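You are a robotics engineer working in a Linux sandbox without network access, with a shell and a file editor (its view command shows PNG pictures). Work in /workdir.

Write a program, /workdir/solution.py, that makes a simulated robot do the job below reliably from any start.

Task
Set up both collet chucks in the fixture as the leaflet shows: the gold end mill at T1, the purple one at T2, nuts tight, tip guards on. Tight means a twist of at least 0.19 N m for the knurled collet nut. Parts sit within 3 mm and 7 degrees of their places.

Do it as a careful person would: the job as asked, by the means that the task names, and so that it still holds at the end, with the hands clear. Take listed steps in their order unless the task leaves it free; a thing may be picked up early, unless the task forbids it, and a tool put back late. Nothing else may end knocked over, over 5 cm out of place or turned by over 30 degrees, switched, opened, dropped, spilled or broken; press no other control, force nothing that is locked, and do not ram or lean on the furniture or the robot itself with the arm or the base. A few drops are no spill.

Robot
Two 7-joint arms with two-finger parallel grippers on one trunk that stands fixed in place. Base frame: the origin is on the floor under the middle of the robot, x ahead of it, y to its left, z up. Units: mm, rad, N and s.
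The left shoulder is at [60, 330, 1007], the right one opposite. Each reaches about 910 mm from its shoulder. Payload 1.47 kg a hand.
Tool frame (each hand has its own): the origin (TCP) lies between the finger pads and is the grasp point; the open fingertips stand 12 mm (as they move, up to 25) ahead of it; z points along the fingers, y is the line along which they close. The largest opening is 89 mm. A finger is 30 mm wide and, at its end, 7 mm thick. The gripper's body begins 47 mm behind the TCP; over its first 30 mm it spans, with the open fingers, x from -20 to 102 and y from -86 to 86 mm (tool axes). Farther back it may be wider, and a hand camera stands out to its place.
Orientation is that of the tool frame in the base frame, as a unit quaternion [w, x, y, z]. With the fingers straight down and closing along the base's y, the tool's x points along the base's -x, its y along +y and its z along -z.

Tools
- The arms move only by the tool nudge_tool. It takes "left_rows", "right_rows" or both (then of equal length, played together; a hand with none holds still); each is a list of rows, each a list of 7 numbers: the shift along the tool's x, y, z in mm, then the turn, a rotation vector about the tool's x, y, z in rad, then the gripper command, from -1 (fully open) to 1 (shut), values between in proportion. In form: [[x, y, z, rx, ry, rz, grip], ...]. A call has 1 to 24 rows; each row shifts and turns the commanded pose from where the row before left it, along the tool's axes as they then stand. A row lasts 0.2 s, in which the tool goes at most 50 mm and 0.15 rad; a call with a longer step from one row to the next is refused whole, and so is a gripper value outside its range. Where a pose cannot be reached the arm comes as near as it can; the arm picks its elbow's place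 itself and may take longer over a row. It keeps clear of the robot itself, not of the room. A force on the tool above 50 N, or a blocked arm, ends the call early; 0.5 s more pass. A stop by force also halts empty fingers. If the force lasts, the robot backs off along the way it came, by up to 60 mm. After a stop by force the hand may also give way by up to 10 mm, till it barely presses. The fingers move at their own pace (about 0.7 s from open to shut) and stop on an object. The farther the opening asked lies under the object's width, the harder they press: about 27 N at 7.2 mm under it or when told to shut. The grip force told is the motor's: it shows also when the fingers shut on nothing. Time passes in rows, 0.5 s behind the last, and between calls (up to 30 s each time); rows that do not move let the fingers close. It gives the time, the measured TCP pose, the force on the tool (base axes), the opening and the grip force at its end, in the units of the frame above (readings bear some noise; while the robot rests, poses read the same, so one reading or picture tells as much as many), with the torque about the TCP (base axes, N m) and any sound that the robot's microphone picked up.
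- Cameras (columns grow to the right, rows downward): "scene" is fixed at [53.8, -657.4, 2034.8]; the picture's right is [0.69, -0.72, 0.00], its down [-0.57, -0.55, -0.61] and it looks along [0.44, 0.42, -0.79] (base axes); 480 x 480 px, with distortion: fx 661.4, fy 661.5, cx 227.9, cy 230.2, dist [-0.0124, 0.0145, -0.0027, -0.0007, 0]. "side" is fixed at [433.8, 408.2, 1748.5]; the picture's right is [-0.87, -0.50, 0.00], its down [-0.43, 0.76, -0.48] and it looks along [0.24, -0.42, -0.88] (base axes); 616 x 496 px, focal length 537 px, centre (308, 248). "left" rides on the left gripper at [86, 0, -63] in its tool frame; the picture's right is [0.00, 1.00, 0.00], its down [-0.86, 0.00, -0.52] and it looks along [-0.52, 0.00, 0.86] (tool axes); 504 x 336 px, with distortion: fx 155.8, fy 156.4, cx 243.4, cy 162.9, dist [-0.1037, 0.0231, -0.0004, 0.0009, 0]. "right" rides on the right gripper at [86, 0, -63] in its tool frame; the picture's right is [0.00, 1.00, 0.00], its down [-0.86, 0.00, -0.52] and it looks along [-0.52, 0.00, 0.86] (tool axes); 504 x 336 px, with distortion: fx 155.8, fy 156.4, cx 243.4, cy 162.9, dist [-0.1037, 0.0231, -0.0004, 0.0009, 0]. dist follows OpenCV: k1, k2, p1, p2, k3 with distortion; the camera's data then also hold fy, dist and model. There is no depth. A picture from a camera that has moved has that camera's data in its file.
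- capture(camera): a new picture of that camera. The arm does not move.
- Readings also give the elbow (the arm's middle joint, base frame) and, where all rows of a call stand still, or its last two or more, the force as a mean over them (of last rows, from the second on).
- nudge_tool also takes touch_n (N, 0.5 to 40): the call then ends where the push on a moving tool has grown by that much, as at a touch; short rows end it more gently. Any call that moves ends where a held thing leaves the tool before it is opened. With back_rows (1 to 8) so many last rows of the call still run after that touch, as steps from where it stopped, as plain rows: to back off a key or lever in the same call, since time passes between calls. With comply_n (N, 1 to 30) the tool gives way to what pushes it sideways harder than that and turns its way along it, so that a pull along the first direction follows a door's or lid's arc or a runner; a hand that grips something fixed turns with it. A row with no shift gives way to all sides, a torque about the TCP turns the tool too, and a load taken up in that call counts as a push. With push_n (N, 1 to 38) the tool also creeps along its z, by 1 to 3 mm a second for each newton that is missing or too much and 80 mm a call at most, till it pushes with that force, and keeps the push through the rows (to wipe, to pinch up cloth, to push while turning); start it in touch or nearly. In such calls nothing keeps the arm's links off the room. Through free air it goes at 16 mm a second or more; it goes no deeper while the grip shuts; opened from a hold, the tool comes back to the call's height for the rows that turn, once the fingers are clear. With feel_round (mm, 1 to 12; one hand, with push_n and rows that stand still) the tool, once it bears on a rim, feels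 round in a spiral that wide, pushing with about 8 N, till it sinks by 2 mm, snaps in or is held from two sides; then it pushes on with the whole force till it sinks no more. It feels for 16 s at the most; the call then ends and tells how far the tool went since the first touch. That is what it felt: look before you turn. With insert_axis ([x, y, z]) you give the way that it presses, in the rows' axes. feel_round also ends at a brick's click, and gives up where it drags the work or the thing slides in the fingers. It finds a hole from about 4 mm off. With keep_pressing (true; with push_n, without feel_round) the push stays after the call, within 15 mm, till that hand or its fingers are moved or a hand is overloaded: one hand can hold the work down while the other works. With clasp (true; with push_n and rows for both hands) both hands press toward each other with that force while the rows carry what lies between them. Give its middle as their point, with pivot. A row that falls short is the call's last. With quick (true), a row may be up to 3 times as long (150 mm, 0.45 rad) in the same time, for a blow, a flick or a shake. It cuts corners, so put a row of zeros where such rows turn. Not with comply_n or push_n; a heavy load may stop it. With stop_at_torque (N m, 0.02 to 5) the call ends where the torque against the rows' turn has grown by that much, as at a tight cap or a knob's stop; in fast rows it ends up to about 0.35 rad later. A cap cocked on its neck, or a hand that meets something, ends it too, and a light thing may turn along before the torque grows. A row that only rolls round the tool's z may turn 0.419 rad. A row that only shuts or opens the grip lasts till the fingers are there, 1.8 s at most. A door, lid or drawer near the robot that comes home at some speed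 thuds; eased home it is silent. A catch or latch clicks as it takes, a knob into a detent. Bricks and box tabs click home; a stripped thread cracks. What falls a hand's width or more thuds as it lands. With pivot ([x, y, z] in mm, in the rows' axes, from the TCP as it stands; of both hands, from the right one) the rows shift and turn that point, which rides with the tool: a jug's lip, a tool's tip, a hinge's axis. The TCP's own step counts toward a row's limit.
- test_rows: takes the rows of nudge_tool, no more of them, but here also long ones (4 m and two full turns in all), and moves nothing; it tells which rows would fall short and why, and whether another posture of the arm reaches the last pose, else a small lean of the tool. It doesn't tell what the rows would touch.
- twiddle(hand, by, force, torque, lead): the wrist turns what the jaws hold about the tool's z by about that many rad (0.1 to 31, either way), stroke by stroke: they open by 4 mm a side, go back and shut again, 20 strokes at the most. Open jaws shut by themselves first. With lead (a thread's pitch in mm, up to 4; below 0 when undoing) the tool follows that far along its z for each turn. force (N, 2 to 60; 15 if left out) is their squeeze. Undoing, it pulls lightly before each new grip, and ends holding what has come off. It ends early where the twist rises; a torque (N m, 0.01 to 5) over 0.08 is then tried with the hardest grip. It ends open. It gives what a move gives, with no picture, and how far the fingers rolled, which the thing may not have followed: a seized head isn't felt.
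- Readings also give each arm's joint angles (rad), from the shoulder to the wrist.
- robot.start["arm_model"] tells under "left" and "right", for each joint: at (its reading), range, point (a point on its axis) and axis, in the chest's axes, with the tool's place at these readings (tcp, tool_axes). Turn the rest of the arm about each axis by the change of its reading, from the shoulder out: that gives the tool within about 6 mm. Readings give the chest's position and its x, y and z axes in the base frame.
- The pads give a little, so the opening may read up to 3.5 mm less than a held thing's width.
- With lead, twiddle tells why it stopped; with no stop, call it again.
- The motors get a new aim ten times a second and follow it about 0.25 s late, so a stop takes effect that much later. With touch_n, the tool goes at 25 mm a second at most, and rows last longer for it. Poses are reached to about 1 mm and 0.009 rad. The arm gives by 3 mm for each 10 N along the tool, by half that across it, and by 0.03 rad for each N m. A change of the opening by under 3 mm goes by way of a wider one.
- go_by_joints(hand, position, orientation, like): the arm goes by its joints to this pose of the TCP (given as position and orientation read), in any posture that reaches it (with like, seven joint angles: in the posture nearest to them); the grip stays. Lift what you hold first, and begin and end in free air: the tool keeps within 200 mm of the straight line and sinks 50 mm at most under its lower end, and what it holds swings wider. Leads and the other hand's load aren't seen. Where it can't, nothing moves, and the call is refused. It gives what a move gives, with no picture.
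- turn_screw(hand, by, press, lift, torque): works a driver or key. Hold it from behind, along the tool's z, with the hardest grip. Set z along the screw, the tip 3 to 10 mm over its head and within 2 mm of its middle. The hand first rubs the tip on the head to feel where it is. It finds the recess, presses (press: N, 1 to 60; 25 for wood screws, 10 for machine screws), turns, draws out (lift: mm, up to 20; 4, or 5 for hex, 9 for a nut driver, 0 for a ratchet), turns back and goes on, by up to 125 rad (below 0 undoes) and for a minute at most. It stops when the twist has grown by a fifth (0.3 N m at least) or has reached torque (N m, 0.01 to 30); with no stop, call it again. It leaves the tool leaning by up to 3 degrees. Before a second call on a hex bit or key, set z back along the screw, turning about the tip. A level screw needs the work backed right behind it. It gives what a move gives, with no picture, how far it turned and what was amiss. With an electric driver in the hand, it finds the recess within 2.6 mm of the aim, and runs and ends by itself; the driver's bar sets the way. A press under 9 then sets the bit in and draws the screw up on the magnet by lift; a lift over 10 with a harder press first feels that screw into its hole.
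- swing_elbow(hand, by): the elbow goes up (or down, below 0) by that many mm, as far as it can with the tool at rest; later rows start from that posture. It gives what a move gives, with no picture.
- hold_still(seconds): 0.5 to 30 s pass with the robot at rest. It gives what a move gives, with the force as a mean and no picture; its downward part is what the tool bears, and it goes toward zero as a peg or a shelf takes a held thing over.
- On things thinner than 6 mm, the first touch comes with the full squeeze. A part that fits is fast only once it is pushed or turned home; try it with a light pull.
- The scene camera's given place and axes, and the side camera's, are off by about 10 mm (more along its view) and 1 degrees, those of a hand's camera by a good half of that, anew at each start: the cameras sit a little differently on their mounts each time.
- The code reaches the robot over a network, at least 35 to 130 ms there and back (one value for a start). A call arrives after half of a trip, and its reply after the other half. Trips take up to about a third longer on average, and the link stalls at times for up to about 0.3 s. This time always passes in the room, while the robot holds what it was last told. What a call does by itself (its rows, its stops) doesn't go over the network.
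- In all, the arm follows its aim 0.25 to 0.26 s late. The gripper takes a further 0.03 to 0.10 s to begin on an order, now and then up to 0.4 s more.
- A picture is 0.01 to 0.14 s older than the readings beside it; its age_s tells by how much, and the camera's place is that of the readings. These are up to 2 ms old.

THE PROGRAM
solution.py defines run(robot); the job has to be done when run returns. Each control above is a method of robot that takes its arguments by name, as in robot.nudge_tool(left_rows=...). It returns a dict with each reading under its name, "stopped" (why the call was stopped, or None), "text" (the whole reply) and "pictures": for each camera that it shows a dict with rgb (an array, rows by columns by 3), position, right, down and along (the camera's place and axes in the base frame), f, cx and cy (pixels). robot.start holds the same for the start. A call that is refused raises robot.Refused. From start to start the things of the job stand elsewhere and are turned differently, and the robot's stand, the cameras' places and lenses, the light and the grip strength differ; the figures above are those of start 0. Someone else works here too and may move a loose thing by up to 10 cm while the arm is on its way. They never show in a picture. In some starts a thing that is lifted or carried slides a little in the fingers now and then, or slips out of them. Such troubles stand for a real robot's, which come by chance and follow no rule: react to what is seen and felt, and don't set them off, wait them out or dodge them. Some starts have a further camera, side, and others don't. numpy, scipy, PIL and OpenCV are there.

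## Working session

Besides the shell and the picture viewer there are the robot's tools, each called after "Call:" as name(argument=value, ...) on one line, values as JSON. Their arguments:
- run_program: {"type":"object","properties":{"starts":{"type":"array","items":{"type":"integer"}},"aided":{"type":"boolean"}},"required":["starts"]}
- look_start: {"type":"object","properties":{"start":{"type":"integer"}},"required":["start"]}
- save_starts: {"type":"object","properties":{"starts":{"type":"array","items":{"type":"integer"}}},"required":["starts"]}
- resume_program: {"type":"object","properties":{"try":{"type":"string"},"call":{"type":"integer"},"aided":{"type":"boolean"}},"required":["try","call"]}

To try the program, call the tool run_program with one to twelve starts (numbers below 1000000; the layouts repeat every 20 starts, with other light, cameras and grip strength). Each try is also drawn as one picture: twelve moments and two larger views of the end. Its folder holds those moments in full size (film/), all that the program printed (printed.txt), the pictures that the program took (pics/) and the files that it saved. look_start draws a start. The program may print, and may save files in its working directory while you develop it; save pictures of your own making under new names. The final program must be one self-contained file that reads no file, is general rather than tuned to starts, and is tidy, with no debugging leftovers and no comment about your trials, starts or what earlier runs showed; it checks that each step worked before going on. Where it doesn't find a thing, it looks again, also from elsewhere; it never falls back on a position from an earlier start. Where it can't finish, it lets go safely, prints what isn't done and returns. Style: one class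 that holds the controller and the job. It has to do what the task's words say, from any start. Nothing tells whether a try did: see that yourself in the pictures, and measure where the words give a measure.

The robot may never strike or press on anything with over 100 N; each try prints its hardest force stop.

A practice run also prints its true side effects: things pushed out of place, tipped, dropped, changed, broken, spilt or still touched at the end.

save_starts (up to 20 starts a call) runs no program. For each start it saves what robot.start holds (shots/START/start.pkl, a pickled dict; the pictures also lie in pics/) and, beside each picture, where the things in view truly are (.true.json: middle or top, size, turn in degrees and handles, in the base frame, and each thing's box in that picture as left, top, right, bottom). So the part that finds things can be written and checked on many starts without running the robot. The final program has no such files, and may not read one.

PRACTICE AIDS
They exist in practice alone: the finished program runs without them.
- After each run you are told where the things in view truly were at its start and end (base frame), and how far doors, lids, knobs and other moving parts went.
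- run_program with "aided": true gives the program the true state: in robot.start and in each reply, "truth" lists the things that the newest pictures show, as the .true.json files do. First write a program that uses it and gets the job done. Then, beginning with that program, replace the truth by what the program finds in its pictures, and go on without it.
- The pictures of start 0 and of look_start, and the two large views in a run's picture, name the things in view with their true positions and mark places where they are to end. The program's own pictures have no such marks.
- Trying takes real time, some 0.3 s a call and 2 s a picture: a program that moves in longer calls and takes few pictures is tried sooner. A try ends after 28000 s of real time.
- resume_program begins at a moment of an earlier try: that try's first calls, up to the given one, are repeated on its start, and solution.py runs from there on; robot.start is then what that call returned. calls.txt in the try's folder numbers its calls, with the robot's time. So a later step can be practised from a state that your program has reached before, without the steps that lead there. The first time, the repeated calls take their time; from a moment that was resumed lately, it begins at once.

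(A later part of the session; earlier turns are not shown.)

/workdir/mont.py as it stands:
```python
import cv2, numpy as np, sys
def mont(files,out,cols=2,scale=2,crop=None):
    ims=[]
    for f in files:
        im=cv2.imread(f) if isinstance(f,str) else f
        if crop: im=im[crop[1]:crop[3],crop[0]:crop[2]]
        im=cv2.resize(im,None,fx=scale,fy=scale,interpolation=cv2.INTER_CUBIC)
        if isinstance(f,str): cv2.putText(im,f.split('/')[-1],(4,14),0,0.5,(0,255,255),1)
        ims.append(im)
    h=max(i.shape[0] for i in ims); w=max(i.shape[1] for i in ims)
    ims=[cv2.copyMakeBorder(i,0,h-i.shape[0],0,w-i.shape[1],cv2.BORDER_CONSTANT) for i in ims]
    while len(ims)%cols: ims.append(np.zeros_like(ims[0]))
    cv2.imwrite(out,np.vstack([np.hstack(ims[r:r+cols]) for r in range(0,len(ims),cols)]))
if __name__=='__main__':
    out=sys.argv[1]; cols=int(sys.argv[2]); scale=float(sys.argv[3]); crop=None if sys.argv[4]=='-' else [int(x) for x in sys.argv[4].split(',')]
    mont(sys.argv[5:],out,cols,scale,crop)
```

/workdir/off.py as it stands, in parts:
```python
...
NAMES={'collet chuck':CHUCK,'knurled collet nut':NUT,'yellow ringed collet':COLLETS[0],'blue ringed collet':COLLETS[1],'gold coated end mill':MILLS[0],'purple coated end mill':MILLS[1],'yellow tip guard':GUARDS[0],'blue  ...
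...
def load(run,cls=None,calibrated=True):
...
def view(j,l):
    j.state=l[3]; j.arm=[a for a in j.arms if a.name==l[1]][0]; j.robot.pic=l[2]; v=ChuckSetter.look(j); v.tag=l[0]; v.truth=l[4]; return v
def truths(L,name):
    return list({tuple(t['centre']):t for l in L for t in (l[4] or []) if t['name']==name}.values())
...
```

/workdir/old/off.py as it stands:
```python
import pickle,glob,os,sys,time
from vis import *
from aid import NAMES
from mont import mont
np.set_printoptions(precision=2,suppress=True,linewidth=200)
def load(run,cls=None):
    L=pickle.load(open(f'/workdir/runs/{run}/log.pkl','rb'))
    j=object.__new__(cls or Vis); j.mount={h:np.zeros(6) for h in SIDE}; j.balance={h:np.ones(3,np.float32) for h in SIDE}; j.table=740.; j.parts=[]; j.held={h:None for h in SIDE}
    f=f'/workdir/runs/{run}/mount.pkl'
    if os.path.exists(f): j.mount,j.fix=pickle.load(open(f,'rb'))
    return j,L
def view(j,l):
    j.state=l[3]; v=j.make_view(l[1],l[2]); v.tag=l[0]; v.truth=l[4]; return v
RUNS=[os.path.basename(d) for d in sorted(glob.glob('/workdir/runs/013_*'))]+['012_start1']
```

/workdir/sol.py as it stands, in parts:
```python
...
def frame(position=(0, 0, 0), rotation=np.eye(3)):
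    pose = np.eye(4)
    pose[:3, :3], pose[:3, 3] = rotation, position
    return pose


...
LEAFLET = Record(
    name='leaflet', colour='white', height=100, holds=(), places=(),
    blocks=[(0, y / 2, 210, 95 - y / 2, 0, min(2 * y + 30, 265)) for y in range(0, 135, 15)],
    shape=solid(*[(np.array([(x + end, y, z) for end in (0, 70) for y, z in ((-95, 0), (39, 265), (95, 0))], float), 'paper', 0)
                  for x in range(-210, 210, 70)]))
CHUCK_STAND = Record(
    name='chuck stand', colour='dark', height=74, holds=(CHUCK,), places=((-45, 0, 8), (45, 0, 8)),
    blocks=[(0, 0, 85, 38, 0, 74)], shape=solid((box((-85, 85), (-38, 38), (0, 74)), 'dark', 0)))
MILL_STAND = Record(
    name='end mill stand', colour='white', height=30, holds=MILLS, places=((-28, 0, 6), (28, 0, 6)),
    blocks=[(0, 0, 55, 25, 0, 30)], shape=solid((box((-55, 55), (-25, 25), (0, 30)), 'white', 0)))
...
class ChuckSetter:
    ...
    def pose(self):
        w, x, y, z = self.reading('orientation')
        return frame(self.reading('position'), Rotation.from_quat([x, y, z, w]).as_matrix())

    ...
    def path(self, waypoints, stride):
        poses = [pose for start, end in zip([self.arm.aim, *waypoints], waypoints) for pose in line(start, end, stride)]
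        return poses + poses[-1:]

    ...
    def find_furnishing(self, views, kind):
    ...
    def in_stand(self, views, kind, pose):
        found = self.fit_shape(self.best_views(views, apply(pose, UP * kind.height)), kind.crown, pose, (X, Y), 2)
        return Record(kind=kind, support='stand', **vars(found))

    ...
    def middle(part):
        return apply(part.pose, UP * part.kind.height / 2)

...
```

```bash
cd /workdir && sed -n 840,1264p sol.py
```

```text
        return sighting.area > 20 and sighting.quality > quality

    def look_from(self, point, direction):
        """A close picture of a point, from its far side (direction 0), its left (90) or its right (-90)."""
        ahead, aside, _ = spin(direction)[:3, 0]
        tilt = np.clip(np.linalg.norm((point - self.arm.shoulder)[:2]) / 10 - 46, 6, 30)
        back = 115 * np.tan(np.radians(tilt - 13)) * abs(aside)
        self.travel(self.viewpoint(point, (95 * ahead - back, 95 * aside, 115), tilt, 6 * aside))
        return self.look()

    def look_round(self, point):
        return [self.look_from(point, 90 * side) for side in (self.arm.side, -self.arm.side)]

    def examine(self, part):
        """Looks closely how a part stands or lies on the table; one that lies is looked at from one end too."""
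        kind, point, known = part.kind, self.middle(part), self.known(without=part)
        self.use_nearest(point)
        views = self.look_round(point)
        found = self.on_table(views, kind, point, known)
        direction = wrap(2 * (heading(found.pose[:3, 2]) - self.bearing(point))) / 2
        if self.convincing(found) and lies(found.pose) and abs(direction) < 55:
            views.append(self.look_from(self.middle(found), direction))
            found = self.on_table(views, kind, self.middle(found), known)
        if not self.convincing(found):
            raise Setback('the %s is no longer where it was' % kind.name)
        part.pose = self.nut_pose(views, self.middle(found)) if kind is NUT else found.pose
        if kind in GUARDS:
            part.pose = min(found.pose, self.flipped(found.pose, kind), key=lambda pose: self.openness(views, kind, pose))

    def nut_pose(self, views, point):
        """How a nut stands or lies near a point. It is dark and nearly round every way, so only its edges tell."""
        spot, shifts, poses = frame((*point[:2], self.table)), box(*[np.arange(-1.5, 2, 0.5)] * 3), []
        for pose in [spot, self.flipped(spot, NUT)] + [self.lying_at(spot, NUT, angle) for angle in range(0, 360, 30)]:
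            pose = self.fit_shape(views, NUT.shape, pose, (X, Y), 2, 1).pose
            poses.append(self.climb(lambda trial: self.outline_contrast(views, NUT.shape, trial), NUT.shape, pose, (X, Y, YAW), 2, 0.2))
        return max(poses, key=lambda pose: self.outline_contrast(views, NUT.shape, pose)
                   + self.hole_contrast(views, NUT.shape, pose, shifts).max())

    def refine(self, part):
        """Measures a loose part anew from where the hand is, unless it is mostly hidden. Returns the shift.

        One view tells little about the length of a part that lies, so that is moved only across it.
        """
        kind, views = part.kind, [self.look()]
        shape, known, quality = kind.crown, None, 0.3
        if part.support == 'table':
            shape, known, quality = self.telling_shape(kind, part.pose), self.known(without=part), 0.13
        found = self.fit_shape(views, shape, part.pose, (X, Y, YAW) if lies(part.pose) and kind.height > 60 else (X, Y), known=known)
        found.kind = kind
        if found.area < 0.5 * self.matcher(views, shape, found.pose, 0)(found.pose)[1]:
            return np.eye(4)
        if not self.convincing(found, quality) or np.linalg.norm(self.middle(found) - self.middle(part)) > 10:
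            raise Setback('the %s is no longer where it was' % kind.name)
        if lies(part.pose):
            axis = found.pose[:3, 2] * (1, 1, 0)
            found.pose = frame(axis * (axis @ (self.middle(part) - self.middle(found)))) @ found.pose
        shift, part.pose = found.pose @ np.linalg.inv(part.pose), found.pose
        return shift

    def inspect(self, kind, station):
        """Looks from two sides for a part on its station. Returns how far from its seat it stands."""
        seat = self.socket(station) @ lift(kind.seat)
        views = self.look_round(apply(seat, UP * kind.height))
        if kind is CHUCK:
            shifts = box(np.arange(-3, 4), np.arange(-3, 4), np.arange(-4, 17, 0.5))
            found = zip(self.hole_contrast(views, kind.crown, seat, shifts), shifts)
        else:
            fits = [self.fit_shape(views, kind.crown, lift(height) @ seat, (X, Y, Z), 2) for height in np.linspace(0, kind.entry * 0.75, 4)]
            found = [(fit.quality, (fit.pose - seat)[:3, 3]) for fit in fits]
        found = [(quality, offset) for quality, offset in found if np.hypot(*offset[:2]) < 9 and offset[2] > -9]
        quality, offset = max(found, key=lambda sighting: sighting[0], default=(0, None))
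        if quality < kind.proof:
            raise Setback('the %s is not on its station' % kind.name)
        return offset

    # ---------------------------------------------------------------- planning

    def socket(self, station, arm=None):
        """The middle of the rim of T1 (station 0) or T2 (station 1), as an arm has measured it."""
        return (arm or self.arm).fixture @ frame(((0.5 - station) * SOCKET_SPACING, 0, FIXTURE.height))

    def strain(self, arm, pose):
        """How awkward a tool pose is for an arm; infinite where the wrist is out of reach."""
        axis = pose[:3, 2]
        reach = pose[:3, 3] - 247 * axis - arm.shoulder + np.outer((0, 100), UP)
        across = reach - np.outer(reach @ axis, axis)
        stretch = np.linalg.norm(reach - 76 * across / np.linalg.norm(across, axis=1)[:, None], axis=1).max()
        twist = abs(wrap(azimuth_of(pose) - self.bearing(pose[:3, 3], arm)))
        if stretch > LONGEST_STRETCH:
            return np.inf
        return (max(stretch - 600, 0) / 20) ** 2 + (twist / 50) ** 2 + max(-arm.side * pose[1, 3], 0) / 40

    def pad_height(self, tilt, gap):
        """How high over the table the pads are when the fingertips touch it."""
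        return FINGER_HALF_WIDTH * abs(np.sin(np.radians(tilt))) + (self.finger_geometry(gap)[0] - PAD) * np.cos(np.radians(tilt))

    def over_table(self, pose, gap):
        return apply(pose, self.hand_points(gap))[:, 2].min() - self.table

    def grasps(self, arm, part):
        """Ways to hold a part: the tool's pose, the opening, the cost, and whether the part can be fitted like that."""
        kind, bearing = part.kind, self.bearing(self.middle(part), arm)
        if lies(part.pose):
            yield from self.side_grasps(part)
        elif part.pose[2, 2] < 0:
            point = frame((*self.middle(part)[:2], self.table + self.pad_height(55, kind.width) + 2))
            back = np.array([min(kind.radius - self.pad_height(-35, kind.width), 0), 0, 0])
            for azimuth in bearing + np.r_[-120:-49:10, 50:121:10]:
                yield Record(pose=tool_at(apply(point @ spin(azimuth), back), azimuth, 55), gap=kind.width, cost=0, fits=False)
        else:
            for tilt, azimuth in itertools.product((24, 28, 32, 36, 42), bearing + np.r_[-90:91:10]):
                yield Record(pose=tool_at(apply(part.pose, UP * kind.grip), azimuth, tilt), gap=kind.width, cost=(tilt - 24) / 8, fits=True)

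    def side_grasps(self, part):
        """Ways to hold a part that lies. The hand may be tilted along the part and rolled round it, as long as the pads still bite."""
        kind, axis = part.kind, part.pose[:3, 2]
        for grip, turn, tilt, roll in itertools.product((kind.side_grip, *kind.spare_grips), (0, 180),
                                                        (-30, -22, -15, -10, 0, 15, 25, 35, 45), (0, -10, 10, -15, 15, -25, 25)):
            rolled = frame(apply(part.pose, UP * grip), Rotation.from_rotvec(axis * np.radians(roll)).as_matrix())
            pose = rolled @ tool_at((0, 0, 0), heading(axis) + turn, tilt)
            rise = max(-self.over_table(pose, kind.side_width), 0) / rolled[2, 2]
            bite = self.pad_height(tilt, kind.side_width) - rise
            if bite > 1.8:
                firm = grip == kind.side_grip and bite > min(0.85 * kind.bed, 7.5)
                yield Record(pose=frame(rise * rolled[:3, 2]) @ pose, gap=kind.side_width,
                             cost=abs(tilt + 15) / 15 + abs(roll) / 10 + 15 / bite,
                             fits=firm and 0 < self.slope(np.linalg.inv(pose) @ part.pose) < 81)

    @staticmethod
    def slope(hold):
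        """The tilt that the tool has when the part that it holds is upright."""
        return np.degrees(np.arctan2(hold[0, 2], -hold[2, 2]))

    def placing(self, hold, foot, azimuth, lean=0.0):
        """The tool pose that puts the held part's foot at a point, with the part leaning towards the azimuth."""
        pose = tool_at(foot, azimuth, self.slope(hold) - lean)
        return frame(foot - (pose @ hold)[:3, 3]) @ pose

    def cost(self, arm, pose, opening, columns):
        """What speaks against a tool pose: the arm's strain, and nearness to the columns."""
        strain = self.strain(arm, pose)
        room = self.clearance(apply(pose, self.hand_points(opening)), columns) if np.isfinite(strain) else 0
        return strain + (max(22 - room, 0) / 6) ** 2 if room > 2 else np.inf

    def plans(self, part, station):
        """Grasps, best first, each with its arm and with the tool's pose at the station; None if the part has to be laid down first."""
        columns, plans = self.obstacles(without=part), []
        for arm in self.arms:
            seat = apply(self.socket(station, arm), UP * part.kind.seat)
            beside = columns[np.linalg.norm(columns[:, :2] - seat[:2], axis=1) > 30]
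            for grasp in self.grasps(arm, part):
                grasp.arm, grasp.opening, grasp.place = arm, grasp.gap + (13 if lies(part.pose) else 20), None
                grasp.cost += self.cost(arm, grasp.pose, grasp.opening, columns)
                if grasp.fits and np.isfinite(grasp.cost):
                    places = [self.placing(np.linalg.inv(grasp.pose) @ part.pose, seat, self.bearing(seat, arm) + turn)
                              for turn in ((0, -10, 10, -20, 20) if lies(part.pose) else (0,))]
                    costs = [self.cost(arm, place, grasp.opening, beside) for place in places]
                    grasp.place = places[np.argmin(costs)]
                grasp.cost += 12 if grasp.place is None else min(costs)
                plans.append(grasp)
        return sorted((plan for plan in plans if np.isfinite(plan.cost)), key=lambda plan: plan.cost)

    def plan(self, part, station):
        """The best grasp that its arm can reach."""
        for plan in self.plans(part, station)[:25]:
            self.use(plan.arm)
            way = [lift(80) @ plan.pose, plan.pose, lift(80) @ plan.pose]
            if self.in_reach(way + ([lift(125) @ plan.place, plan.place] if part.pose[2, 2] > 0.7 else [])):
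                return plan
        raise Setback('there is no way to grasp the ' + part.kind.name)

    def resting_place(self):
        """A tool pose that lays the held part on a free spot, turned so that a second grasp can bring it upright."""
        part, kind, columns, places = self.load, self.load.kind, self.obstacles(), []
        way = np.sign(self.slope(part.hold))
        for spot in box(np.arange(-170, 1, 28), np.arange(-40, 401, 40) * self.arm.side, [0]) + self.arm.fixture[:3, 3]:
            for azimuth in self.bearing(spot) + np.array((-100, -70, 70, 100)):
                lying = self.lying_at(frame(spot), kind, azimuth + 90 * (1 - way))
                place = self.placing(part.hold, lying[:3, 3], azimuth, way * kind.lean)
                second = tool_at(apply(lying, UP * kind.side_grip) + 12 * UP, heading(lying[:3, 2]), -15)
                cost = sum(self.cost(self.arm, pose, kind.side_width + 40, columns) for pose in (place, second))
                if np.isfinite(cost) and self.clearance(apply(lying, kind.shape.points), columns) > 25:
                    way_there = step_between(self.arm.aim, place)
                    places.append((cost + np.linalg.norm(way_there[:3]) / 150 + np.linalg.norm(way_there[3:]) / 2, place))
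        for _, place in sorted(places, key=lambda place: place[0])[:25]:
            if self.in_reach([lift(60) @ self.arm.aim, lift(80) @ place, place]):
                return place
        raise Setback('there is no room to lay the %s down' % kind.name)

    # ---------------------------------------------------------------- handling

    def check_load(self):
        if self.load and self.gap() < self.load.gap - 4:
            raise Setback('the %s slipped out of the fingers' % self.load.kind.name)

    def close_on(self, kind, width):
        self.set_opening(0)
        if abs(self.gap() - width) > 3:
            self.set_opening(width + 20)
            raise Setback('the fingers missed the ' + kind.name)

    def pick(self, part, plan):
        """Comes down on a part, measuring it on the way, and grips it. A thin one that lies is taken with the tips on the table."""
        self.travel(self.raised(lift(55) @ plan.pose))
        grasp = self.refine(part) @ plan.pose
        self.set_opening(plan.opening)
        self.go(self.raised(lift(25) @ grasp, plan.opening), stride=15)
        grasp = self.refine(part) @ grasp
        skims = self.over_table(grasp, plan.gap) < 1
        self.go(lift(7 * skims) @ grasp, stride=5, touch_n=10)
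        if np.linalg.norm(apply(self.refine(part), grasp[:3, 3]) - grasp[:3, 3]) > 3:
            raise Setback('the %s is moving' % part.kind.name)
        if skims:
            self.touch(lift(-5) @ grasp, 3, stride=1)
            level = self.over_table(self.pose(), self.gap())
            if level > 4:
                raise Setback('the fingers landed on something')
            part.pose = lift(level) @ part.pose
            self.play([lift(level) @ grasp], trust=0)
        self.close_on(part.kind, plan.gap)
        part.grasp, part.gap, part.hold = self.pose(), self.gap(), np.linalg.inv(self.pose()) @ part.pose
        part.hold[1, 3] = 0
        self.load = part

    def release(self):
        """Lets the held part go and draws the hand up."""
        gap, self.load = self.load.gap, None
        if self.pose()[2, 3] > self.arm.aim[2, 3] + 3:
            self.play([self.pose()], trust=0)
        self.set_opening(gap + 16)
        self.withdraw()

    def put_down(self, place):
        """Lowers the held part until it or the hand touches, and lets it go."""
        part = self.load
        self.travel(lift(self.headroom([place], self.outline())) @ place)
        self.touch(lift(-4) @ place, 6, stride=2)
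        part.pose = self.pose() @ part.hold
        self.release()

    def withdraw(self):
        self.go(self.raised(lift(20) @ self.arm.aim), stride=15)
        self.set_opening(OPEN)

    def carry_to(self, place):
        """Brings a small part low over the open bench to the front of its station, so that it would not fall far."""
        if self.load.support != 'station' and self.load.kind is not CHUCK:
            point = place[:3, 3] - 120 * spin(azimuth_of(place))[:3, 0]
            pose = tool_at((*point[:2], self.table), azimuth_of(place), min(self.slope(self.load.hold), 30))
            self.travel(lift(self.headroom([pose], self.outline())) @ pose)

    def insert(self, station, azimuth):
        """Lowers the held part onto its station by touch, feeling round for the way in if it meets a rim."""
        part, kind = self.load, self.load.kind
        seat = apply(self.socket(station), UP * kind.seat)
        place = self.placing(part.hold, seat, azimuth)
        self.carry_to(place)
        self.travel(lift(kind.entry + 22) @ place)
        self.go(lift(kind.entry + 16) @ place, stride=4)
        self.touch(lift(-8) @ place, 12)
        if self.pose()[2, 3] - place[2, 3] > kind.entered:
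            self.play([self.arm.aim] * 2, trust=1, feel_round=4, push_n=10, insert_axis=(-self.arm.aim[2, :3]).tolist())
            self.check_load()
        if self.pose()[2, 3] - place[2, 3] > max(kind.entered, 13):
            raise Setback('the %s did not go in' % kind.name)

    def let_go(self):
        """After a setback, puts what the hand still holds back where it was, and draws the hand up."""
        part = self.load
        if part is None:
            return self.withdraw()
        try:
            self.check_load()
            self.put_down(part.grasp)
        except Setback:
            part.support = 'table'
            if self.load:
                self.release()

    # ------------------------------------------------------------------- steps

    def fetch(self, part, station):
        """Takes a part into the hand so that it can be fitted, turning it on the table first if need be. Returns the plan."""
        for _ in range(3):
            if part.support == 'table':
                self.examine(part)
            plan = self.plan(part, station)
            self.pick(part, plan)
            if plan.place is not None:
                return plan
            self.put_down(self.resting_place())
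            part.support = 'table'
        raise Setback('the %s could not be turned upright' % part.kind.name)

    def fit(self, kind, station):
        """Brings a part of this kind to its station, and looks whether it sits there."""
        parts = [part for part in self.loose if part.kind is kind]
        if not parts:
            raise Setback('no %s was found' % kind.name)
        seat = self.socket(station) @ lift(kind.seat)
        part = min(parts, key=lambda part: np.linalg.norm(self.middle(part) - seat[:3, 3]) + 500 * (part.pose[2, 2] < 0.7))
        plan = self.fetch(part, station)
        try:
            self.insert(station, azimuth_of(plan.place))
            self.release()
        except Setback as setback:
            self.report(setback)
            self.let_go()
        part.pose, part.support = seat, None
        offset = self.inspect(kind, station)
        part.pose, part.support = frame(offset) @ seat, 'station'
        if np.linalg.norm(offset) > (12 if kind is CHUCK else 4):
            raise Setback('the %s does not sit right' % kind.name)
        part.pose = seat
        self.loose = [other for other in self.loose if other is not part]
        self.fitted.append(part)

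    def take_hold(self, kind, station, height):
        """Grips a fitted part that stands so far over its seat, at the start of a clockwise stroke."""
        point = apply(self.socket(station), UP * (kind.seat + height + kind.grip))
        grasp = tool_at(point, self.bearing(point) + 45, 28)
        self.travel(self.raised(grasp))
        self.set_opening(kind.width + 14)
        self.go(grasp, stride=10)
        self.close_on(kind, kind.width)

    def stroke(self, station, stride, sink, torque):
        """Turns the gripped part clockwise by a quarter, unless it resists with that torque. Returns whether it did."""
        return bool(self.play(arc(self.arm.aim, self.socket(station)[:3, 3], -90, stride, sink), trust=0, stop_at_torque=torque))

    def go_back(self, kind, station, height):
        """Opens the fingers, swings them back for the next stroke and grips again."""
        point = apply(self.socket(station), UP * (kind.seat + height + kind.grip))
        self.set_opening(kind.width + 14)
        azimuth = self.bearing(point) + 45
        swing = arc(self.arm.aim, point, wrap(azimuth - azimuth_of(self.arm.aim)), 7.5)
        self.go(*swing[:-1], tool_at(point, azimuth, 28), trust=0.4)
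        self.close_on(kind, kind.width)

    def twist(self, station):
        """The torque with which the gripped part resists being turned clockwise."""
        lever = (self.pose()[:3, 3] - self.socket(station)[:3, 3]) / 1000
        return self.reading('moment')[2] + np.cross(lever, self.reading('wrist_force'))[2]

    def key_in(self, station):
        """Turns a chuck under a light push until its slots drop over the socket's keys."""
        self.use_nearest(self.socket(station)[:3, 3])
        self.take_hold(CHUCK, station, 4)
        for _ in range(3):
            self.go(lift(-2.5) @ self.arm.aim, trust=0)
            if self.stroke(station, 2, 0, 0.35):
                self.play(arc(self.arm.aim, self.socket(station)[:3, 3], 1.5, 1), trust=0)
                self.touch(lift(-10) @ self.arm.aim, 12)
                break
            self.go_back(CHUCK, station, 4)
        self.set_opening(CHUCK.width + 16)
        self.withdraw()
        if self.inspect(CHUCK, station)[2] > 2.5:
            raise Setback('the chuck did not drop onto its keys')

    def tighten(self, station):
        """Runs a nut down stroke by stroke, then turns it on in small steps until the twist shows it tight."""
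        self.use_nearest(self.socket(station)[:3, 3])
        self.take_hold(NUT, station, 0)
        for quarter in range(1, 4 * NUT_TURNS + 7):
            if self.stroke(station, 4, NUT_PITCH / 4, 0.2):
                break
            self.go_back(NUT, station, -NUT_PITCH * min(quarter / 4, NUT_TURNS))
        self.go_back(NUT, station, -NUT_PITCH * NUT_TURNS)
        twist = 0.0
        for _ in range(20):
            self.play(arc(self.arm.aim, self.socket(station)[:3, 3], -4, 2), trust=0)
            twist = max(twist, self.twist(station))
            if twist > NUT_TWIST:
                break
        self.set_opening(NUT.width + 14)
        self.withdraw()
        if twist < LEAST_TWIST or self.inspect(NUT, station)[2] > 2.5 - NUT_PITCH * NUT_TURNS:
            raise Setback('the nut did not get tight')

    # ----------------------------------------------------------------- the job

    @staticmethod
    def report(text):
        print(text)

    def persist(self, step, *arguments):
        """Tries a step until it works, looking over the bench again after each setback. Returns whether it did."""
        for turn in (0, 25, -25, 0, 40, -40, 0, 15, -15, 0):
            try:
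                step(*arguments)
                return True
            except (Setback, self.robot.Refused) as setback:
                self.report(setback)
                self.let_go()
                self.survey(turn)
        return False

    def steps(self):
        """The leaflet's steps, each with its name, its method and that method's arguments, of which the station is the last."""
        steps = [step for station in (1, 0) for step in (('chuck', self.fit, CHUCK, station), ('chuck keyed', self.key_in, station))]
        steps += [(kinds[station].name, self.fit, kinds[station], station) for kinds in (COLLETS, MILLS) for station in (0, 1)]
        steps += [step for station in (1, 0) for step in (('nut', self.fit, NUT, station), ('nut tight', self.tighten, station))]
        return steps + [(GUARDS[station].name, self.fit, GUARDS[station], station) for station in (0, 1)]

    def run(self):
        undone = self.steps()
        try:
            self.get_bearings()
            self.survey()
            given_up = set()
            for step in self.steps():
                if step[-1] not in given_up and self.persist(*step[1:]):
                    undone.remove(step)
                else:
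                    given_up.add(step[-1])
            self.park()
        except (Setback, self.robot.Refused) as setback:
            self.report(setback)
        if undone:
            print('Not done: ' + ', '.join('T%d %s' % (station + 1, name) for name, *_, station in undone))


def run(robot):
    ChuckSetter(robot).run()
```

```bash
cd /workdir && cat harness.py off.py ed.py brief.py t14.py; cat crop.py sheet.py
```

```text
import pickle, traceback, time, sys
from off import *
np.set_printoptions(precision=1,suppress=True,linewidth=200)
def short(k): return ''.join(w[0] for w in k.name.split())
class Dev(ChuckSetter):
    def __init__(s,r):
        super().__init__(r); s.log=[]; s.T=[]; s.depth=[]; s.out=open('dev.txt','w',buffering=1); s.ncall=0
        real=r
        class Proxy:
            def __getattr__(p,n):
                f=getattr(real,n)
                if n in('start','Refused'): return f
                def call(**k):
                    o=f(**k); s.ncall+=1
                    if n=='capture': s.last=o
                    if n=='nudge_tool':
                        heard=[l for l in o['text'].split('\n') if 'heard' in l]
                        if heard: s.say('   ',heard)
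                        if 'feel_round' in k: s.say('    FEEL',str(o['stopped'])[:100],[l[:200] for l in o['text'].split('\n') if 'first touch' in l or 'felt' in l])
                    return o
                return call
        s.robot=Proxy()
    def say(s,*a): print(*a,file=s.out)
    def report(s,t): s.say('  SETBACK',str(t)[:200],'t',s.state['t'],'call',s.ncall,s.reading('joint angles'),s.gap())
    def look(s):
        v=super().look(); s.T=s.last.get('truth') or []
        fr=sys._getframe(1); names=[]
        while fr and len(names)<3:
            if fr.f_code.co_filename.endswith('sol.py'): names.append(fr.f_code.co_name)
            fr=fr.f_back
        s.log.append((' '.join(names[::-1])+' '+getattr(s,'cur',''),s.arm.name,s.last['pictures'][s.arm.name],{k:v for k,v in s.state.items() if k not in('pictures','truth')},s.T))
        return v
    def err(s,kind,pose):
        m=apply(pose,UP*kind.height/2); c=[t for t in s.T if NAMES.get(t['name']) is kind]
        if not c: return 'no truth'
        t=min(c,key=lambda t:np.linalg.norm(t['centre']-m)); return 'err %s tilt %s yaw %.0f'%(m-t['centre'],t['tilt'],t['yaw'])+(' hd %.0f'%heading(pose[:3,2]) if lies(pose) else '')
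    def convincing(s,x,*a):
        s.lastq=(x.quality,x.area,x.pose); return ChuckSetter.convincing(x,*a)
    def fit_rims(s,views,level_known=False):
        q=super().fit_rims(views,level_known); s.say('rims',s.arm.name,'%.2f'%q,s.arm.fixture[:3,3],'%.1f'%heading(s.arm.fixture[:3,0]),s.arm.mount[:3],s.arm.mount[3:]*1000); return q
    def take_stock(s,views):
        super().take_stock(views)
        try: s.say('stock #%d'%len(s.log),stock_errors(s,s.log[-4:]))
        except Exception: s.say('stock',[(p.kind.name,posture(p),s.middle(p)) for p in s.loose])
    def persist(s,step,*a):
        s.cur=short(a[0]) if len(a)>1 else ''
        s.say('STEP',step.__name__,s.cur,a[-1],'t',s.state['t'],'call',s.ncall); return super().persist(step,*a)
    def examine(s,part):
        try: super().examine(part)
        finally: s.say('  examine #%d'%len(s.log),posture(part),'q%.2f'%s.lastq[0],s.err(part.kind,part.pose))
    def refine(s,part):
        try: return super().refine(part)
        finally: s.say('  refine #%d'%(len(s.log)-1),'q%.2f a%d'%s.lastq[:2],s.err(part.kind,s.lastq[2]))
    def fit_shape(s,*a,**k):
        f=super().fit_shape(*a,**k); s.fits=getattr(s,'fits',[])[-3:]+[f]; return f
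    def hole_contrast(s,*a):
        c=super().hole_contrast(*a); s.hc=getattr(s,'hc',[])[-1:]+[round(float(c.max()),2)]; return c
    def inspect(s,kind,station):
        o=None
        try: o=super().inspect(kind,station); return o
        finally: s.say('  inspect #%d'%len(s.log),short(kind),'q',s.hc[-1] if kind is CHUCK else ' '.join('%.2f'%f.quality for f in s.fits),'off',o,'seat',s.err(kind,s.socket(station)@lift(kind.seat)))
    def plan(s,part,station):
        p=super().plan(part,station); pl=p.pose if p.place is None else p.place
        s.say('  plan',s.middle(part),p.arm.name,'cost %.1f az %.0f->%.0f tilt %.0f->%.0f'%(p.cost,azimuth_of(p.pose),azimuth_of(pl),s.slope(np.linalg.inv(p.pose)),s.slope(np.linalg.inv(pl))),'roll %.0f'%np.degrees(np.arcsin(p.pose[2,1])),'RELAY' if p.place is None else '','call',s.ncall); return p
    def resting_place(s):
        p=super().resting_place(); s.say('  rest',p[:3,3],'az %.0f tilt %.0f'%(azimuth_of(p),s.slope(np.linalg.inv(p))),'call',s.ncall); return p
    def go_by_joints(s,pose,wrist=.9):
        super().go_by_joints(pose,wrist)
        if wrist!=.9: s.say('  bend',np.degrees(s.reading('joint angles')).round(),'gap',s.gap(),'t',s.state['t'])
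    def play(s,poses,trust=.4,**k):
        r=super().play(poses,trust,**k); m=step_between(poses[-1],s.pose())*(1,1,1,100,100,100)
        if not r and np.linalg.norm(m)>5 and 'feel_round' not in k: s.say('    miss',m,'rows',len(poses),'call',s.ncall,np.degrees(s.reading('joint angles')).round(),[l[:150] for l in s.state['text'].split('\n') if 'short' in l])
        return r
    def touch(s,end,force,stride=2.5):
        try: return super().touch(end,force,stride)
        finally: s.say('  touch over end %s'%(s.pose()[:3,3]-end[:3,3]),str(s.state['stopped'])[:30],'F',s.reading('wrist_force'),'gap',s.gap(),'call',s.ncall)
    def release(s):
        s.say('  release foot',(s.pose()@s.load.hold)[:3,3],'gap',s.gap()); super().release()
    def stroke(s,station,*a):
        a0=heading(s.pose()[:3,1]); z0=s.pose()[2,3]; r=super().stroke(station,*a)
        if r or s.gap()<40: s.say('  stroke %.0f dz %.1f'%(wrap(heading(s.pose()[:3,1])-a0),s.pose()[2,3]-z0),str(s.state['stopped'])[:60],'twist %.2f'%ChuckSetter.twist(s,station),'F',s.reading('wrist_force'),'call',s.ncall)
        return r
    def twist(s,station):
        t=super().twist(station); s.out.write(' tw%.2f'%t+('\n' if t>NUT_TWIST else '')); return t
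    def save(s):
        pickle.dump(s.log,open('log.pkl','wb'))
        pickle.dump(({a.name:a.mount for a in s.arms},{a.name:a.fixture for a in s.arms}),open('mount.pkl','wb'))
def run(robot,cls=Dev):
    j=cls(robot); t0=time.process_time()
    try: j.run()
    except Exception: j.say(traceback.format_exc()); print('CRASH')
    j.say('END t',j.state['t'],'calls',j.ncall,'pics',len(j.log),'cpu %.0f'%(time.process_time()-t0)); j.save()
def resumed(robot,run,cls=Dev):
    """Dev object for a resumed try: calibration from the run, things from the truth."""
    j=cls.__new__(cls); st=robot.start
    class R0: start=Fake.start
    ChuckSetter.__init__(j,R0); arms=j.arms
    robot.start.setdefault('arm_model',Fake.start['arm_model'])
    cls.__init__(j,robot)
    m,fx=pickle.load(open(f'/workdir/runs/{run}/mount.pkl','rb'))
    for j.arm in j.arms:
        a=j.arm; a.mount=m[a.name]; a.fixture=fx[a.name]; a.aim=j.pose(); a.parked=np.linalg.norm(a.aim[:3,3]-j.home_pose()[:3,3])<5
        a.opening=0 if j.reading('grasp_force')>5 else min(j.gap()+.3,OPEN)
    j.arm=min(j.arms,key=lambda a:a.parked); j.furniture=[Record(kind=FIXTURE,pose=j.arm.fixture)]
    return j
def fitted_from_truth(j):
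    T={tuple(t['centre']):t for c in ('scene','left','right') for t in (j.robot.capture(camera=c).get('truth') or [])}
    return T
def set_fitted(j,items):
    for kind,st in items: j.fitted.append(Record(kind=kind,pose=j.socket(st)@lift(kind.seat),support='station'))
class Dropper(Dev):
    """Practice only: lets go of parts in mid-carry, to exercise the recovery."""
    P=0.6; KINDS=None
    def __init__(s,r):
        super().__init__(r); s.rng=np.random.default_rng(int(r.start['pictures']['scene']['rgb'][::7,::7].sum())); s.done=set(); s.left=None
    def insert(s,station,azimuth):
        k=(s.load.kind.name,station)
        if k not in s.done and s.rng.random()<s.P and (s.KINDS is None or any(n in k[0] for n in s.KINDS)):
            d=np.linalg.norm((s.socket(station)-s.pose())[:2,3])+150
            s.left=s.rng.uniform(.1,.9)*d if s.load.kind is not CHUCK else s.rng.uniform(90,d-70)
        s.done.add(k)
        try: super().insert(station,azimuth)
        finally: s.left=None
    def play(s,poses,trust=.4,**k):
        if s.left is not None and s.load:
            last=s.arm.aim
            for i,p in enumerate(poses):
                s.left-=np.linalg.norm((p-last)[:3,3]); last=p
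                if s.left<0 and i<23:
                    s.left=None; rows=s.rows(poses[:i+2]); rows[-1][6]=1-2*(s.gap()+12)/OPEN
                    s.state=s.robot.nudge_tool(**{s.arm.name+'_rows':rows+[[0]*6+[rows[-1][6]]]}); s.arm.aim=s.pose()
                    s.say('  DROP',s.load.kind.name,'foot',(s.pose()@s.load.hold)[:3,3],'call',s.ncall); s.set_opening(0)
                    return 'practice drop'
        return super().play(poses,trust,**k)

class Tumbler(Dev):
    """Practice only: picks parts up and lets them fall from a small height, over and over."""
    ROUNDS=15; KINDS=(*GUARDS,*COLLETS,*MILLS,NUT)
    def __init__(s,r):
        super().__init__(r); s.rng=np.random.default_rng(int(r.start['pictures']['scene']['rgb'][::7,::7].sum()))
    def tumble(s,kind,station):
        parts=[p for p in s.loose if p.kind is kind]
        if not parts: raise Setback('none found')
        part=min(parts,key=lambda p:abs(p.pose[2,2]-.01)+(p.pose[2,2]>.7))
        plan=s.fetch(part,station)
        seat=apply(s.socket(station),UP*kind.seat); place=s.placing(part.hold,seat,azimuth_of(plan.place))
        s.carry_to(place); s.travel(lift(kind.entry+60)@place); s.look()
        s.say('  HELD',s.err(kind,s.pose()@part.hold))
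        for _ in range(50):
            spot=np.r_[s.rng.uniform(560,640),s.rng.uniform(-20,330)*s.arm.side-50,s.table+s.rng.uniform(25,70)]
            if s.clearance(spot[None]*(1,1,0),s.obstacles())>45: break
        pose=tool_at(spot,s.bearing(spot)+s.rng.uniform(-50,50),s.rng.uniform(10,40))
        s.travel(lift(s.headroom([pose],s.outline()))@pose)
        part.pose=s.pose()@part.hold; part.support='table'; s.say('  DROP',kind.name,part.pose[:3,3]); s.release()
    def run(s):
        s.get_bearings(); s.survey()
        for n in range(s.ROUNDS):
            if n%3==0: kind=s.KINDS[s.rng.integers(len(s.KINDS))]; station=int(s.rng.integers(2))
            s.cur=short(kind); s.say('STEP',s.cur,station,'t',s.state['t'],'call',s.ncall)
            try: s.tumble(kind,station)
            except (Setback,s.robot.Refused) as e: s.report(e); s.let_go()
            s.survey()
        s.park()

class ChuckDropper(Dropper):
    P=1.0; KINDS=['chuck']
    def steps(s): return super().steps()[:4]
import pickle,glob,os,sys,time,importlib
from sol import *
import sol
from mont import mont
np.set_printoptions(precision=2,suppress=True,linewidth=200)
NAMES={'collet chuck':CHUCK,'knurled collet nut':NUT,'yellow ringed collet':COLLETS[0],'blue ringed collet':COLLETS[1],'gold coated end mill':MILLS[0],'purple coated end mill':MILLS[1],'yellow tip guard':GUARDS[0],'blue tip guard':GUARDS[1]}
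class Fake:
    start={'chest position':[0,0,1007.],'arm_model':{'left':{'point':[[60,330,0]]},'right':{'point':[[60,-330,0]]}}}
    Refused=KeyError
    def capture(s,camera): return {'pictures':{camera:s.pic}}
def load(run,cls=None,calibrated=True):
    L=pickle.load(open(f'/workdir/runs/{run}/log.pkl','rb')); j=(cls or ChuckSetter)(Fake())
    f=f'/workdir/runs/{run}/mount.pkl'
    if calibrated and os.path.exists(f):
        m,fx=pickle.load(open(f,'rb'))
        for a in j.arms:
            a.mount=m[a.name]; x=fx[a.name]; a.fixture=x if np.ndim(x)==2 else frame(x[:3]-84*UP)@spin(x[3])
        j.furniture=[Record(kind=FIXTURE,pose=j.arms[0].fixture)]
    return j,L
def view(j,l):
    j.state=l[3]; j.arm=[a for a in j.arms if a.name==l[1]][0]; j.robot.pic=l[2]; v=ChuckSetter.look(j); v.tag=l[0]; v.truth=l[4]; return v
def truths(L,name):
    return list({tuple(t['centre']):t for l in L for t in (l[4] or []) if t['name']==name}.values())
def posture(p): return 'lying' if lies(p.pose) else 'up' if p.pose[2,2]>0 else 'inverted'
def stock_errors(j,L):
    o=[]
    for t in j.furniture[1:]:
        n='collet chuck leaflet' if t.kind is LEAFLET else t.kind.name; u=truths(L,n)[-1]
        o.append('%s %.0f/%.0f'%(t.kind.name[:5],np.hypot(*(t.pose[:3,3]-u['centre'])[:2]),wrap(2*(heading(t.pose[:3,0])-u['yaw']))/2))
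    for p in j.loose:
        n=[k for k,v in NAMES.items() if v is p.kind][0]; e=min([np.linalg.norm(j.middle(p)-u['centre']) for u in truths(L,n)] or [999])
        o.append('%s%s %.1f q%.2f'%(''.join(w[0] for w in p.kind.name.split()),'' if posture(p)=='up' else '!'+posture(p),e,p.quality))
    return ' '.join(o)+(' MISSING %s'%[k.name for k in j.missing()] if j.missing() else '')
RUNS=[os.path.basename(d) for d in sorted(glob.glob('/workdir/runs/013_*'))]+['012_start1']
class Ed:
    def __init__(s,f='sol.py'): s.f=f; s.s=open(f).read()
    def rep(s,a,b,n=1):
        assert s.s.count(a)==n,(a,s.s.count(a)); s.s=s.s.replace(a,b)
    def between(s,a,b,new):
        assert s.s.count(a)==1,(a,s.s.count(a)); i=s.s.index(a); k=s.s.index(b,i+1); s.s=s.s[:i]+new+s.s[k:]
    def save(s): open(s.f,'w').write(s.s)
import sys,glob,re
for d in sorted(glob.glob('runs/%s_*'%sys.argv[1])):
    print('==',d,open(d+'/printed.txt').read().strip()[-200:])
    L=open(d+'/dev.txt').read().split('\n'); step="";n=0
    for l in L:
        if l.startswith('STEP'): step=l; n=0
        if re.search('SETBACK|DROP|Trace|Error|END|RELAY|FEEL|MISSING|heard',l) or ('examine' in l and ('lying' in l or 'inverted' in l or 'tilt 0 ' not in l)):
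            n+=1
            if n==1 and 'END' not in l: print(step)
            if n<=int(sys.argv[2]) or 'END' in l: print(re.sub(r'stock (#\d+).*MISSING',r'  stock \1 MISSING',re.sub(r' \[[^\]]*\] [\d.]+$','',l))[:150])
from off import *
for run,idx,kind in (('028_start5',[60,64,92,102,129],None),('026_start6',[76,82,88,94,100,106,116,122],None)):
    j,L=load(run)
    for i in idx:
        assert all('survey' in L[i+k][0] for k in range(4)),i
        j.loose=[]; j.fitted=[Record(kind=k,pose=j.socket(s)@lift(k.seat),support='station') for k,s in ((CHUCK,0),(CHUCK,1),(COLLETS[0],0),(COLLETS[1],1),(MILLS[0],0))]*('026' in run)
        views=[view(j,l) for l in L[i:i+4]]; t0=time.time(); j.take_stock(views); s=stock_errors(j,L[i:i+4]); print(i,'%.1f'%(time.time()-t0),s[s.find('end m')+10:])
        if j.missing():
            known=j.known(); k=j.missing()[0]; t=truths(L[i:i+4],[n for n,v in NAMES.items() if v is k][0])[0]
            for p in j.leftovers(views)+[np.array(t['centre'])]:
                s=j.on_table(j.best_views(views,p,known),k,p,known); print('   ',p,posture(s),j.middle(s),'%.1f %.0f %.2f'%(s.score,s.area,s.quality))
from off import *
def crops(items,half=30,zoom=4,cols=6,thing=False):
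    ims=[]
    for run,name,idx in items:
        j,L=load(run)
        for i in idx:
            v=view(j,L[i]); t=truths(L[i:i+1],name) or truths(L[i-2:i+3],name)
            if not t: continue
            t=min(t,key=lambda t:np.linalg.norm(v.camera[:3,3]-t['centre']))
            p=j.project(v,np.array([t['centre']]))[0].astype(int).clip(0,(503,335))
            for src in [np.clip(v.rgb[...,::-1],0,255).astype(np.uint8)]+([cv2.cvtColor((v.thing*255).astype(np.uint8),8)] if thing else []):
                im=cv2.copyMakeBorder(src,half,half,half,half,0)[p[1]:p[1]+2*half,p[0]:p[0]+2*half]
                im=cv2.resize(im,None,fx=zoom,fy=zoom,interpolation=cv2.INTER_CUBIC); cv2.putText(im,'%d tilt %d'%(i,t['tilt']),(4,14),0,.5,(0,255,255)); ims.append(im)
    mont(ims,'v/a.png',cols,1)
import sys,pickle,cv2,numpy as np
from mont import mont
def sheet(run,sel=None,out='v/a.png',cols=3,scale=1.2,crop=None):
    L=pickle.load(open(f'runs/{run}/log.pkl','rb')); ims=[]
    for i,l in enumerate(L):
        if sel is not None and i not in sel: continue
        im=l[2]['rgb'][...,::-1].copy()
        if crop: im=im[crop[1]:crop[3],crop[0]:crop[2]]
        im=cv2.resize(im,None,fx=scale,fy=scale,interpolation=cv2.INTER_CUBIC)
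        cv2.putText(im,f'{i} {l[0]} {l[1]}',(4,14),0,0.5,(0,255,255),1); ims.append(im)
    mont(ims,out,cols,1)
if __name__=='__main__':
    L=pickle.load(open(f'runs/{sys.argv[1]}/log.pkl','rb'))
    sheet(sys.argv[1],eval(sys.argv[2]),cols=int(sys.argv[3]),scale=float(sys.argv[4]),crop=eval(sys.argv[5]) if len(sys.argv)>5 else None)
```

```bash
cd /workdir && cat > t19.py <<'EOF'
from off import *
runs=[os.path.basename(d) for d in sorted(glob.glob('runs/02[6-9]_*'))+sorted(glob.glob('runs/02[2-5]_*'))]
for run in runs:
    try: j,L=load(run)
    except Exception as e: continue
    idx=[i for i in range(len(L)-3) if all('survey' in L[i+k][0] for k in range(4))]
    if not idx or not L[idx[0]][4]: continue
    seen=set()
    idx=[i for n,i in enumerate(idx) if not any(0<i-k<4 for k in idx[:n] if k in seen) and not seen.add(i)]
    for i in idx[:1]+idx[-1:]*(len(idx)>1):
        views=[view(j,l) for l in L[i:i+4]]; j.loose=[]; j.fitted=[]; del j.furniture[1:]
        for kind in (LEAFLET, CHUCK_STAND, MILL_STAND): j.find_furnishing(views,kind)
        o=[]
        for stand in j.furniture[1:]:
            for place in stand.kind.places:
                for kind in stand.kind.holds:
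                    s=j.in_stand(views,kind,stand.pose@frame(place)); n=[k for k,v in NAMES.items() if v is kind][0]
                    e=min([np.linalg.norm(j.middle(s)-u['centre']) for u in truths(L[i:i+4],n)] or [999])
                    o.append('%s%s%.2f/%d'%('+' if e<6 else '-',kind.name[0],s.quality,s.area))
        print(run,i,' '.join(o),flush=True)
EOF
OMP_NUM_THREADS=1 python t19.py
```

```text
026_start3 12 +c0.68/1438 +c0.71/1458 -g-0.05/147 +p0.74/205 +g0.99/136 -p0.06/190
026_start3 229 -c0.28/1398 -c0.22/866 -g0.00/0 -p0.00/0 -g0.00/0 -p0.00/0
026_start5 12 +c0.67/1528 +c0.68/1433 -g-0.05/135 +p0.71/188 +g0.94/137 -p0.10/187
026_start5 234 -c0.28/981 -c0.29/1169 -g-0.05/134 -p0.01/175 -g0.00/0 -p0.02/183
026_start6 12 +c0.66/1343 +c0.72/1265 -g-0.05/155 +p0.64/217 +g0.91/138 -p0.11/190
026_start6 159 -c0.32/1240 -c0.33/722 -g-0.05/139 -p-0.00/194 -g0.00/0 -p0.03/52
026_start7 12 +c0.64/1319 +c0.65/1236 -g-0.05/151 +p0.58/206 +g0.92/151 -p0.11/194
026_start7 117 -c0.29/780 -c0.31/1120 -g0.00/0 -p-0.01/115 -g0.00/0 -p0.02/53
027_start14 12 +c0.70/1378 +c0.70/1438 -g-0.05/153 +p0.57/210 +g0.94/153 -p0.01/178
027_start14 23 -c0.29/1021 +c0.70/1358 -g-0.05/158 +p0.60/216 +g0.94/159 -p0.05/69
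027_start15 12 +c0.64/1177 +c0.64/1197 -g-0.05/160 +p0.50/220 +g0.80/150 -p0.06/203
027_start15 131 -c0.29/1055 -c0.07/705
027_start16 12 +c0.70/1317 +c0.69/1376 -g-0.05/166 +p0.59/227 +g0.91/155 -p0.02/209
027_start16 138 -c0.29/703 -c0.33/1028 -g0.00/0 -p0.04/91 -g0.00/0 -p0.04/52
027_start17 12 +c0.65/1318 +c0.67/1337 -g-0.05/172 +p0.50/237 +g0.90/162 -p0.11/218
027_start17 81 -c0.27/1249 -c0.20/684 -g0.00/0 -p0.07/81 -g-0.05/156 -p0.09/210
027_start18 12 +c0.65/1409 +c0.69/1396 -g-0.05/135 +p0.62/191 +g0.91/144 -p0.07/197
027_start19 12 +c0.70/1403 +c0.68/1468 -g0.00/0 +p0.73/180 +g0.93/127 -p0.11/177
027_start20 12 +c0.70/1201 +c0.73/1227 -g-0.05/153 +p0.49/213 +g0.85/160 -p0.02/215
027_start22 12 +c0.67/1101 +c0.69/1176 -g0.00/0 +p0.47/186 +g0.78/130 -p0.07/179
027_start22 68 -c0.30/1084 -c0.24/566 -g0.00/0 -p0.00/0 -g-0.05/126 -p-0.03/176
027_start23 12 +c0.66/1188 +c0.69/1167 -g-0.05/141 +p0.65/202 +g0.93/136 -p0.11/188
027_start23 112 -c0.29/1177 -c0.27/743 -g-0.05/140 -p0.02/121 -g-0.05/130 -p0.01/184
027_start24 12 +c0.67/1635 +c0.63/962 -g-0.05/179 +p0.37/245 +g0.79/159 -p0.03/217
027_start24 61 -c0.26/1614 -c0.32/657 -g-0.05/181 +p0.40/249 -g-0.05/160 -p-0.01/220
027_start25 12 +c0.70/1382 +c0.71/1287 -g-0.05/153 +p0.63/213 +g0.96/156 -p-0.01/212
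027_start26 12 +c0.66/1296 +c0.69/1226 -g-0.05/149 +p0.74/205 +g0.94/133 -p0.04/182
027_start26 55 -c0.31/1196 -c0.32/706 +g0.94/132 -p0.04/182 -g-0.05/149 +p0.72/204
028_start1 12 +c0.60/1264 +c0.65/1287 -g-0.05/172 +p0.44/236 +g0.83/172 -p0.03/81
028_start1 172 +c0.59/1261 +c0.64/1289 -g-0.05/172 +p0.46/236 -g0.00/0 -p0.02/101
028_start18 12 +c0.64/1413 +c0.68/1400 -g0.00/0 +p0.64/190 +g0.89/144 -p0.09/196
028_start18 155 +c0.66/1396 +c0.70/1375 +g0.88/143 -p0.05/195 -g0.00/0 -p0.08/78
028_start5 12 +c0.66/1514 +c0.67/1411 -g-0.05/134 +p0.69/186 +g0.93/135 -p0.08/184
028_start5 149 +c0.67/1505 +c0.67/1403 -g-0.05/132 -p0.00/0 -g0.00/0 -p0.00/0
028_start7 12 +c0.65/1259 +c0.65/1338 -g-0.05/151 +p0.55/205 +g0.94/150 -p0.05/200
028_start7 123 +c0.63/1338 +c0.64/1259 -g-0.05/151 +p0.56/206 +g0.93/151 -p0.09/199
029_start1 12 +c0.61/1260 +c0.66/1277 -g-0.05/173 +p0.44/237 +g0.81/173 -p0.01/71
029_start1 48 -c0.26/1252 -c0.34/706 -g-0.05/162 +p0.44/220 +g0.86/164 -p0.06/222
029_start14 12 +c0.70/1438 +c0.71/1375 -g-0.05/152 +p0.60/209 +g0.96/153 -p0.02/203
029_start14 88 -c0.29/622 -c0.31/1037 -g-0.05/154 +p0.59/211 +g0.94/155 -p0.03/189
029_start18 12 +c0.66/1404 +c0.68/1386 -g-0.05/134 +p0.55/190 +g0.89/144 -p0.01/197
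029_start18 81 -c0.26/642 -c0.29/1251 -g0.00/0 +p0.57/191 +g0.89/145 -p0.06/197
029_start3 12 +c0.69/1437 +c0.73/1442 -g-0.05/141 +p0.74/201 +g0.98/135 -p0.02/186
029_start3 98 -c0.26/1369 -c0.27/711 -g-0.05/142 +p0.74/201 +g0.97/135 -p0.04/187
029_start5 12 +c0.66/1519 +c0.68/1414 -g-0.05/133 +p0.68/186 +g0.93/135 -p0.06/184
029_start5 40 -c0.26/1318 -c0.13/996 -g-0.05/137 +p0.66/189 +g0.93/136 -p0.09/185
029_start7 12 +c0.64/1318 +c0.64/1242 -g-0.05/151 +p0.58/207 +g0.92/150 -p0.10/200
029_start7 30 -c0.29/1197 -c0.24/683 -g-0.05/140 +p0.52/189 +g0.91/142 -p0.03/188
023_start9 0 -c0.34/1003 -c0.28/808 -g0.02/136 -p0.07/188 -g-0.05/158 +p0.41/216
023_start9 42 -c0.33/991 -c0.28/749 -g-0.05/156 +p0.43/214 -g0.00/0 -p0.00/0
024_start9 0 -c0.32/1006 -c0.27/781 -g-0.05/159 +p0.46/216 -g0.00/0 -p0.01/89
025_start8 12 +c0.67/1439 +c0.68/1373 -g-0.05/163 +p0.61/224 +g0.97/163 -p0.02/219
025_start8 205 -c0.26/1282 -c0.30/813 -g0.00/0 -p0.00/20 +g0.96/163 -p0.00/0
```

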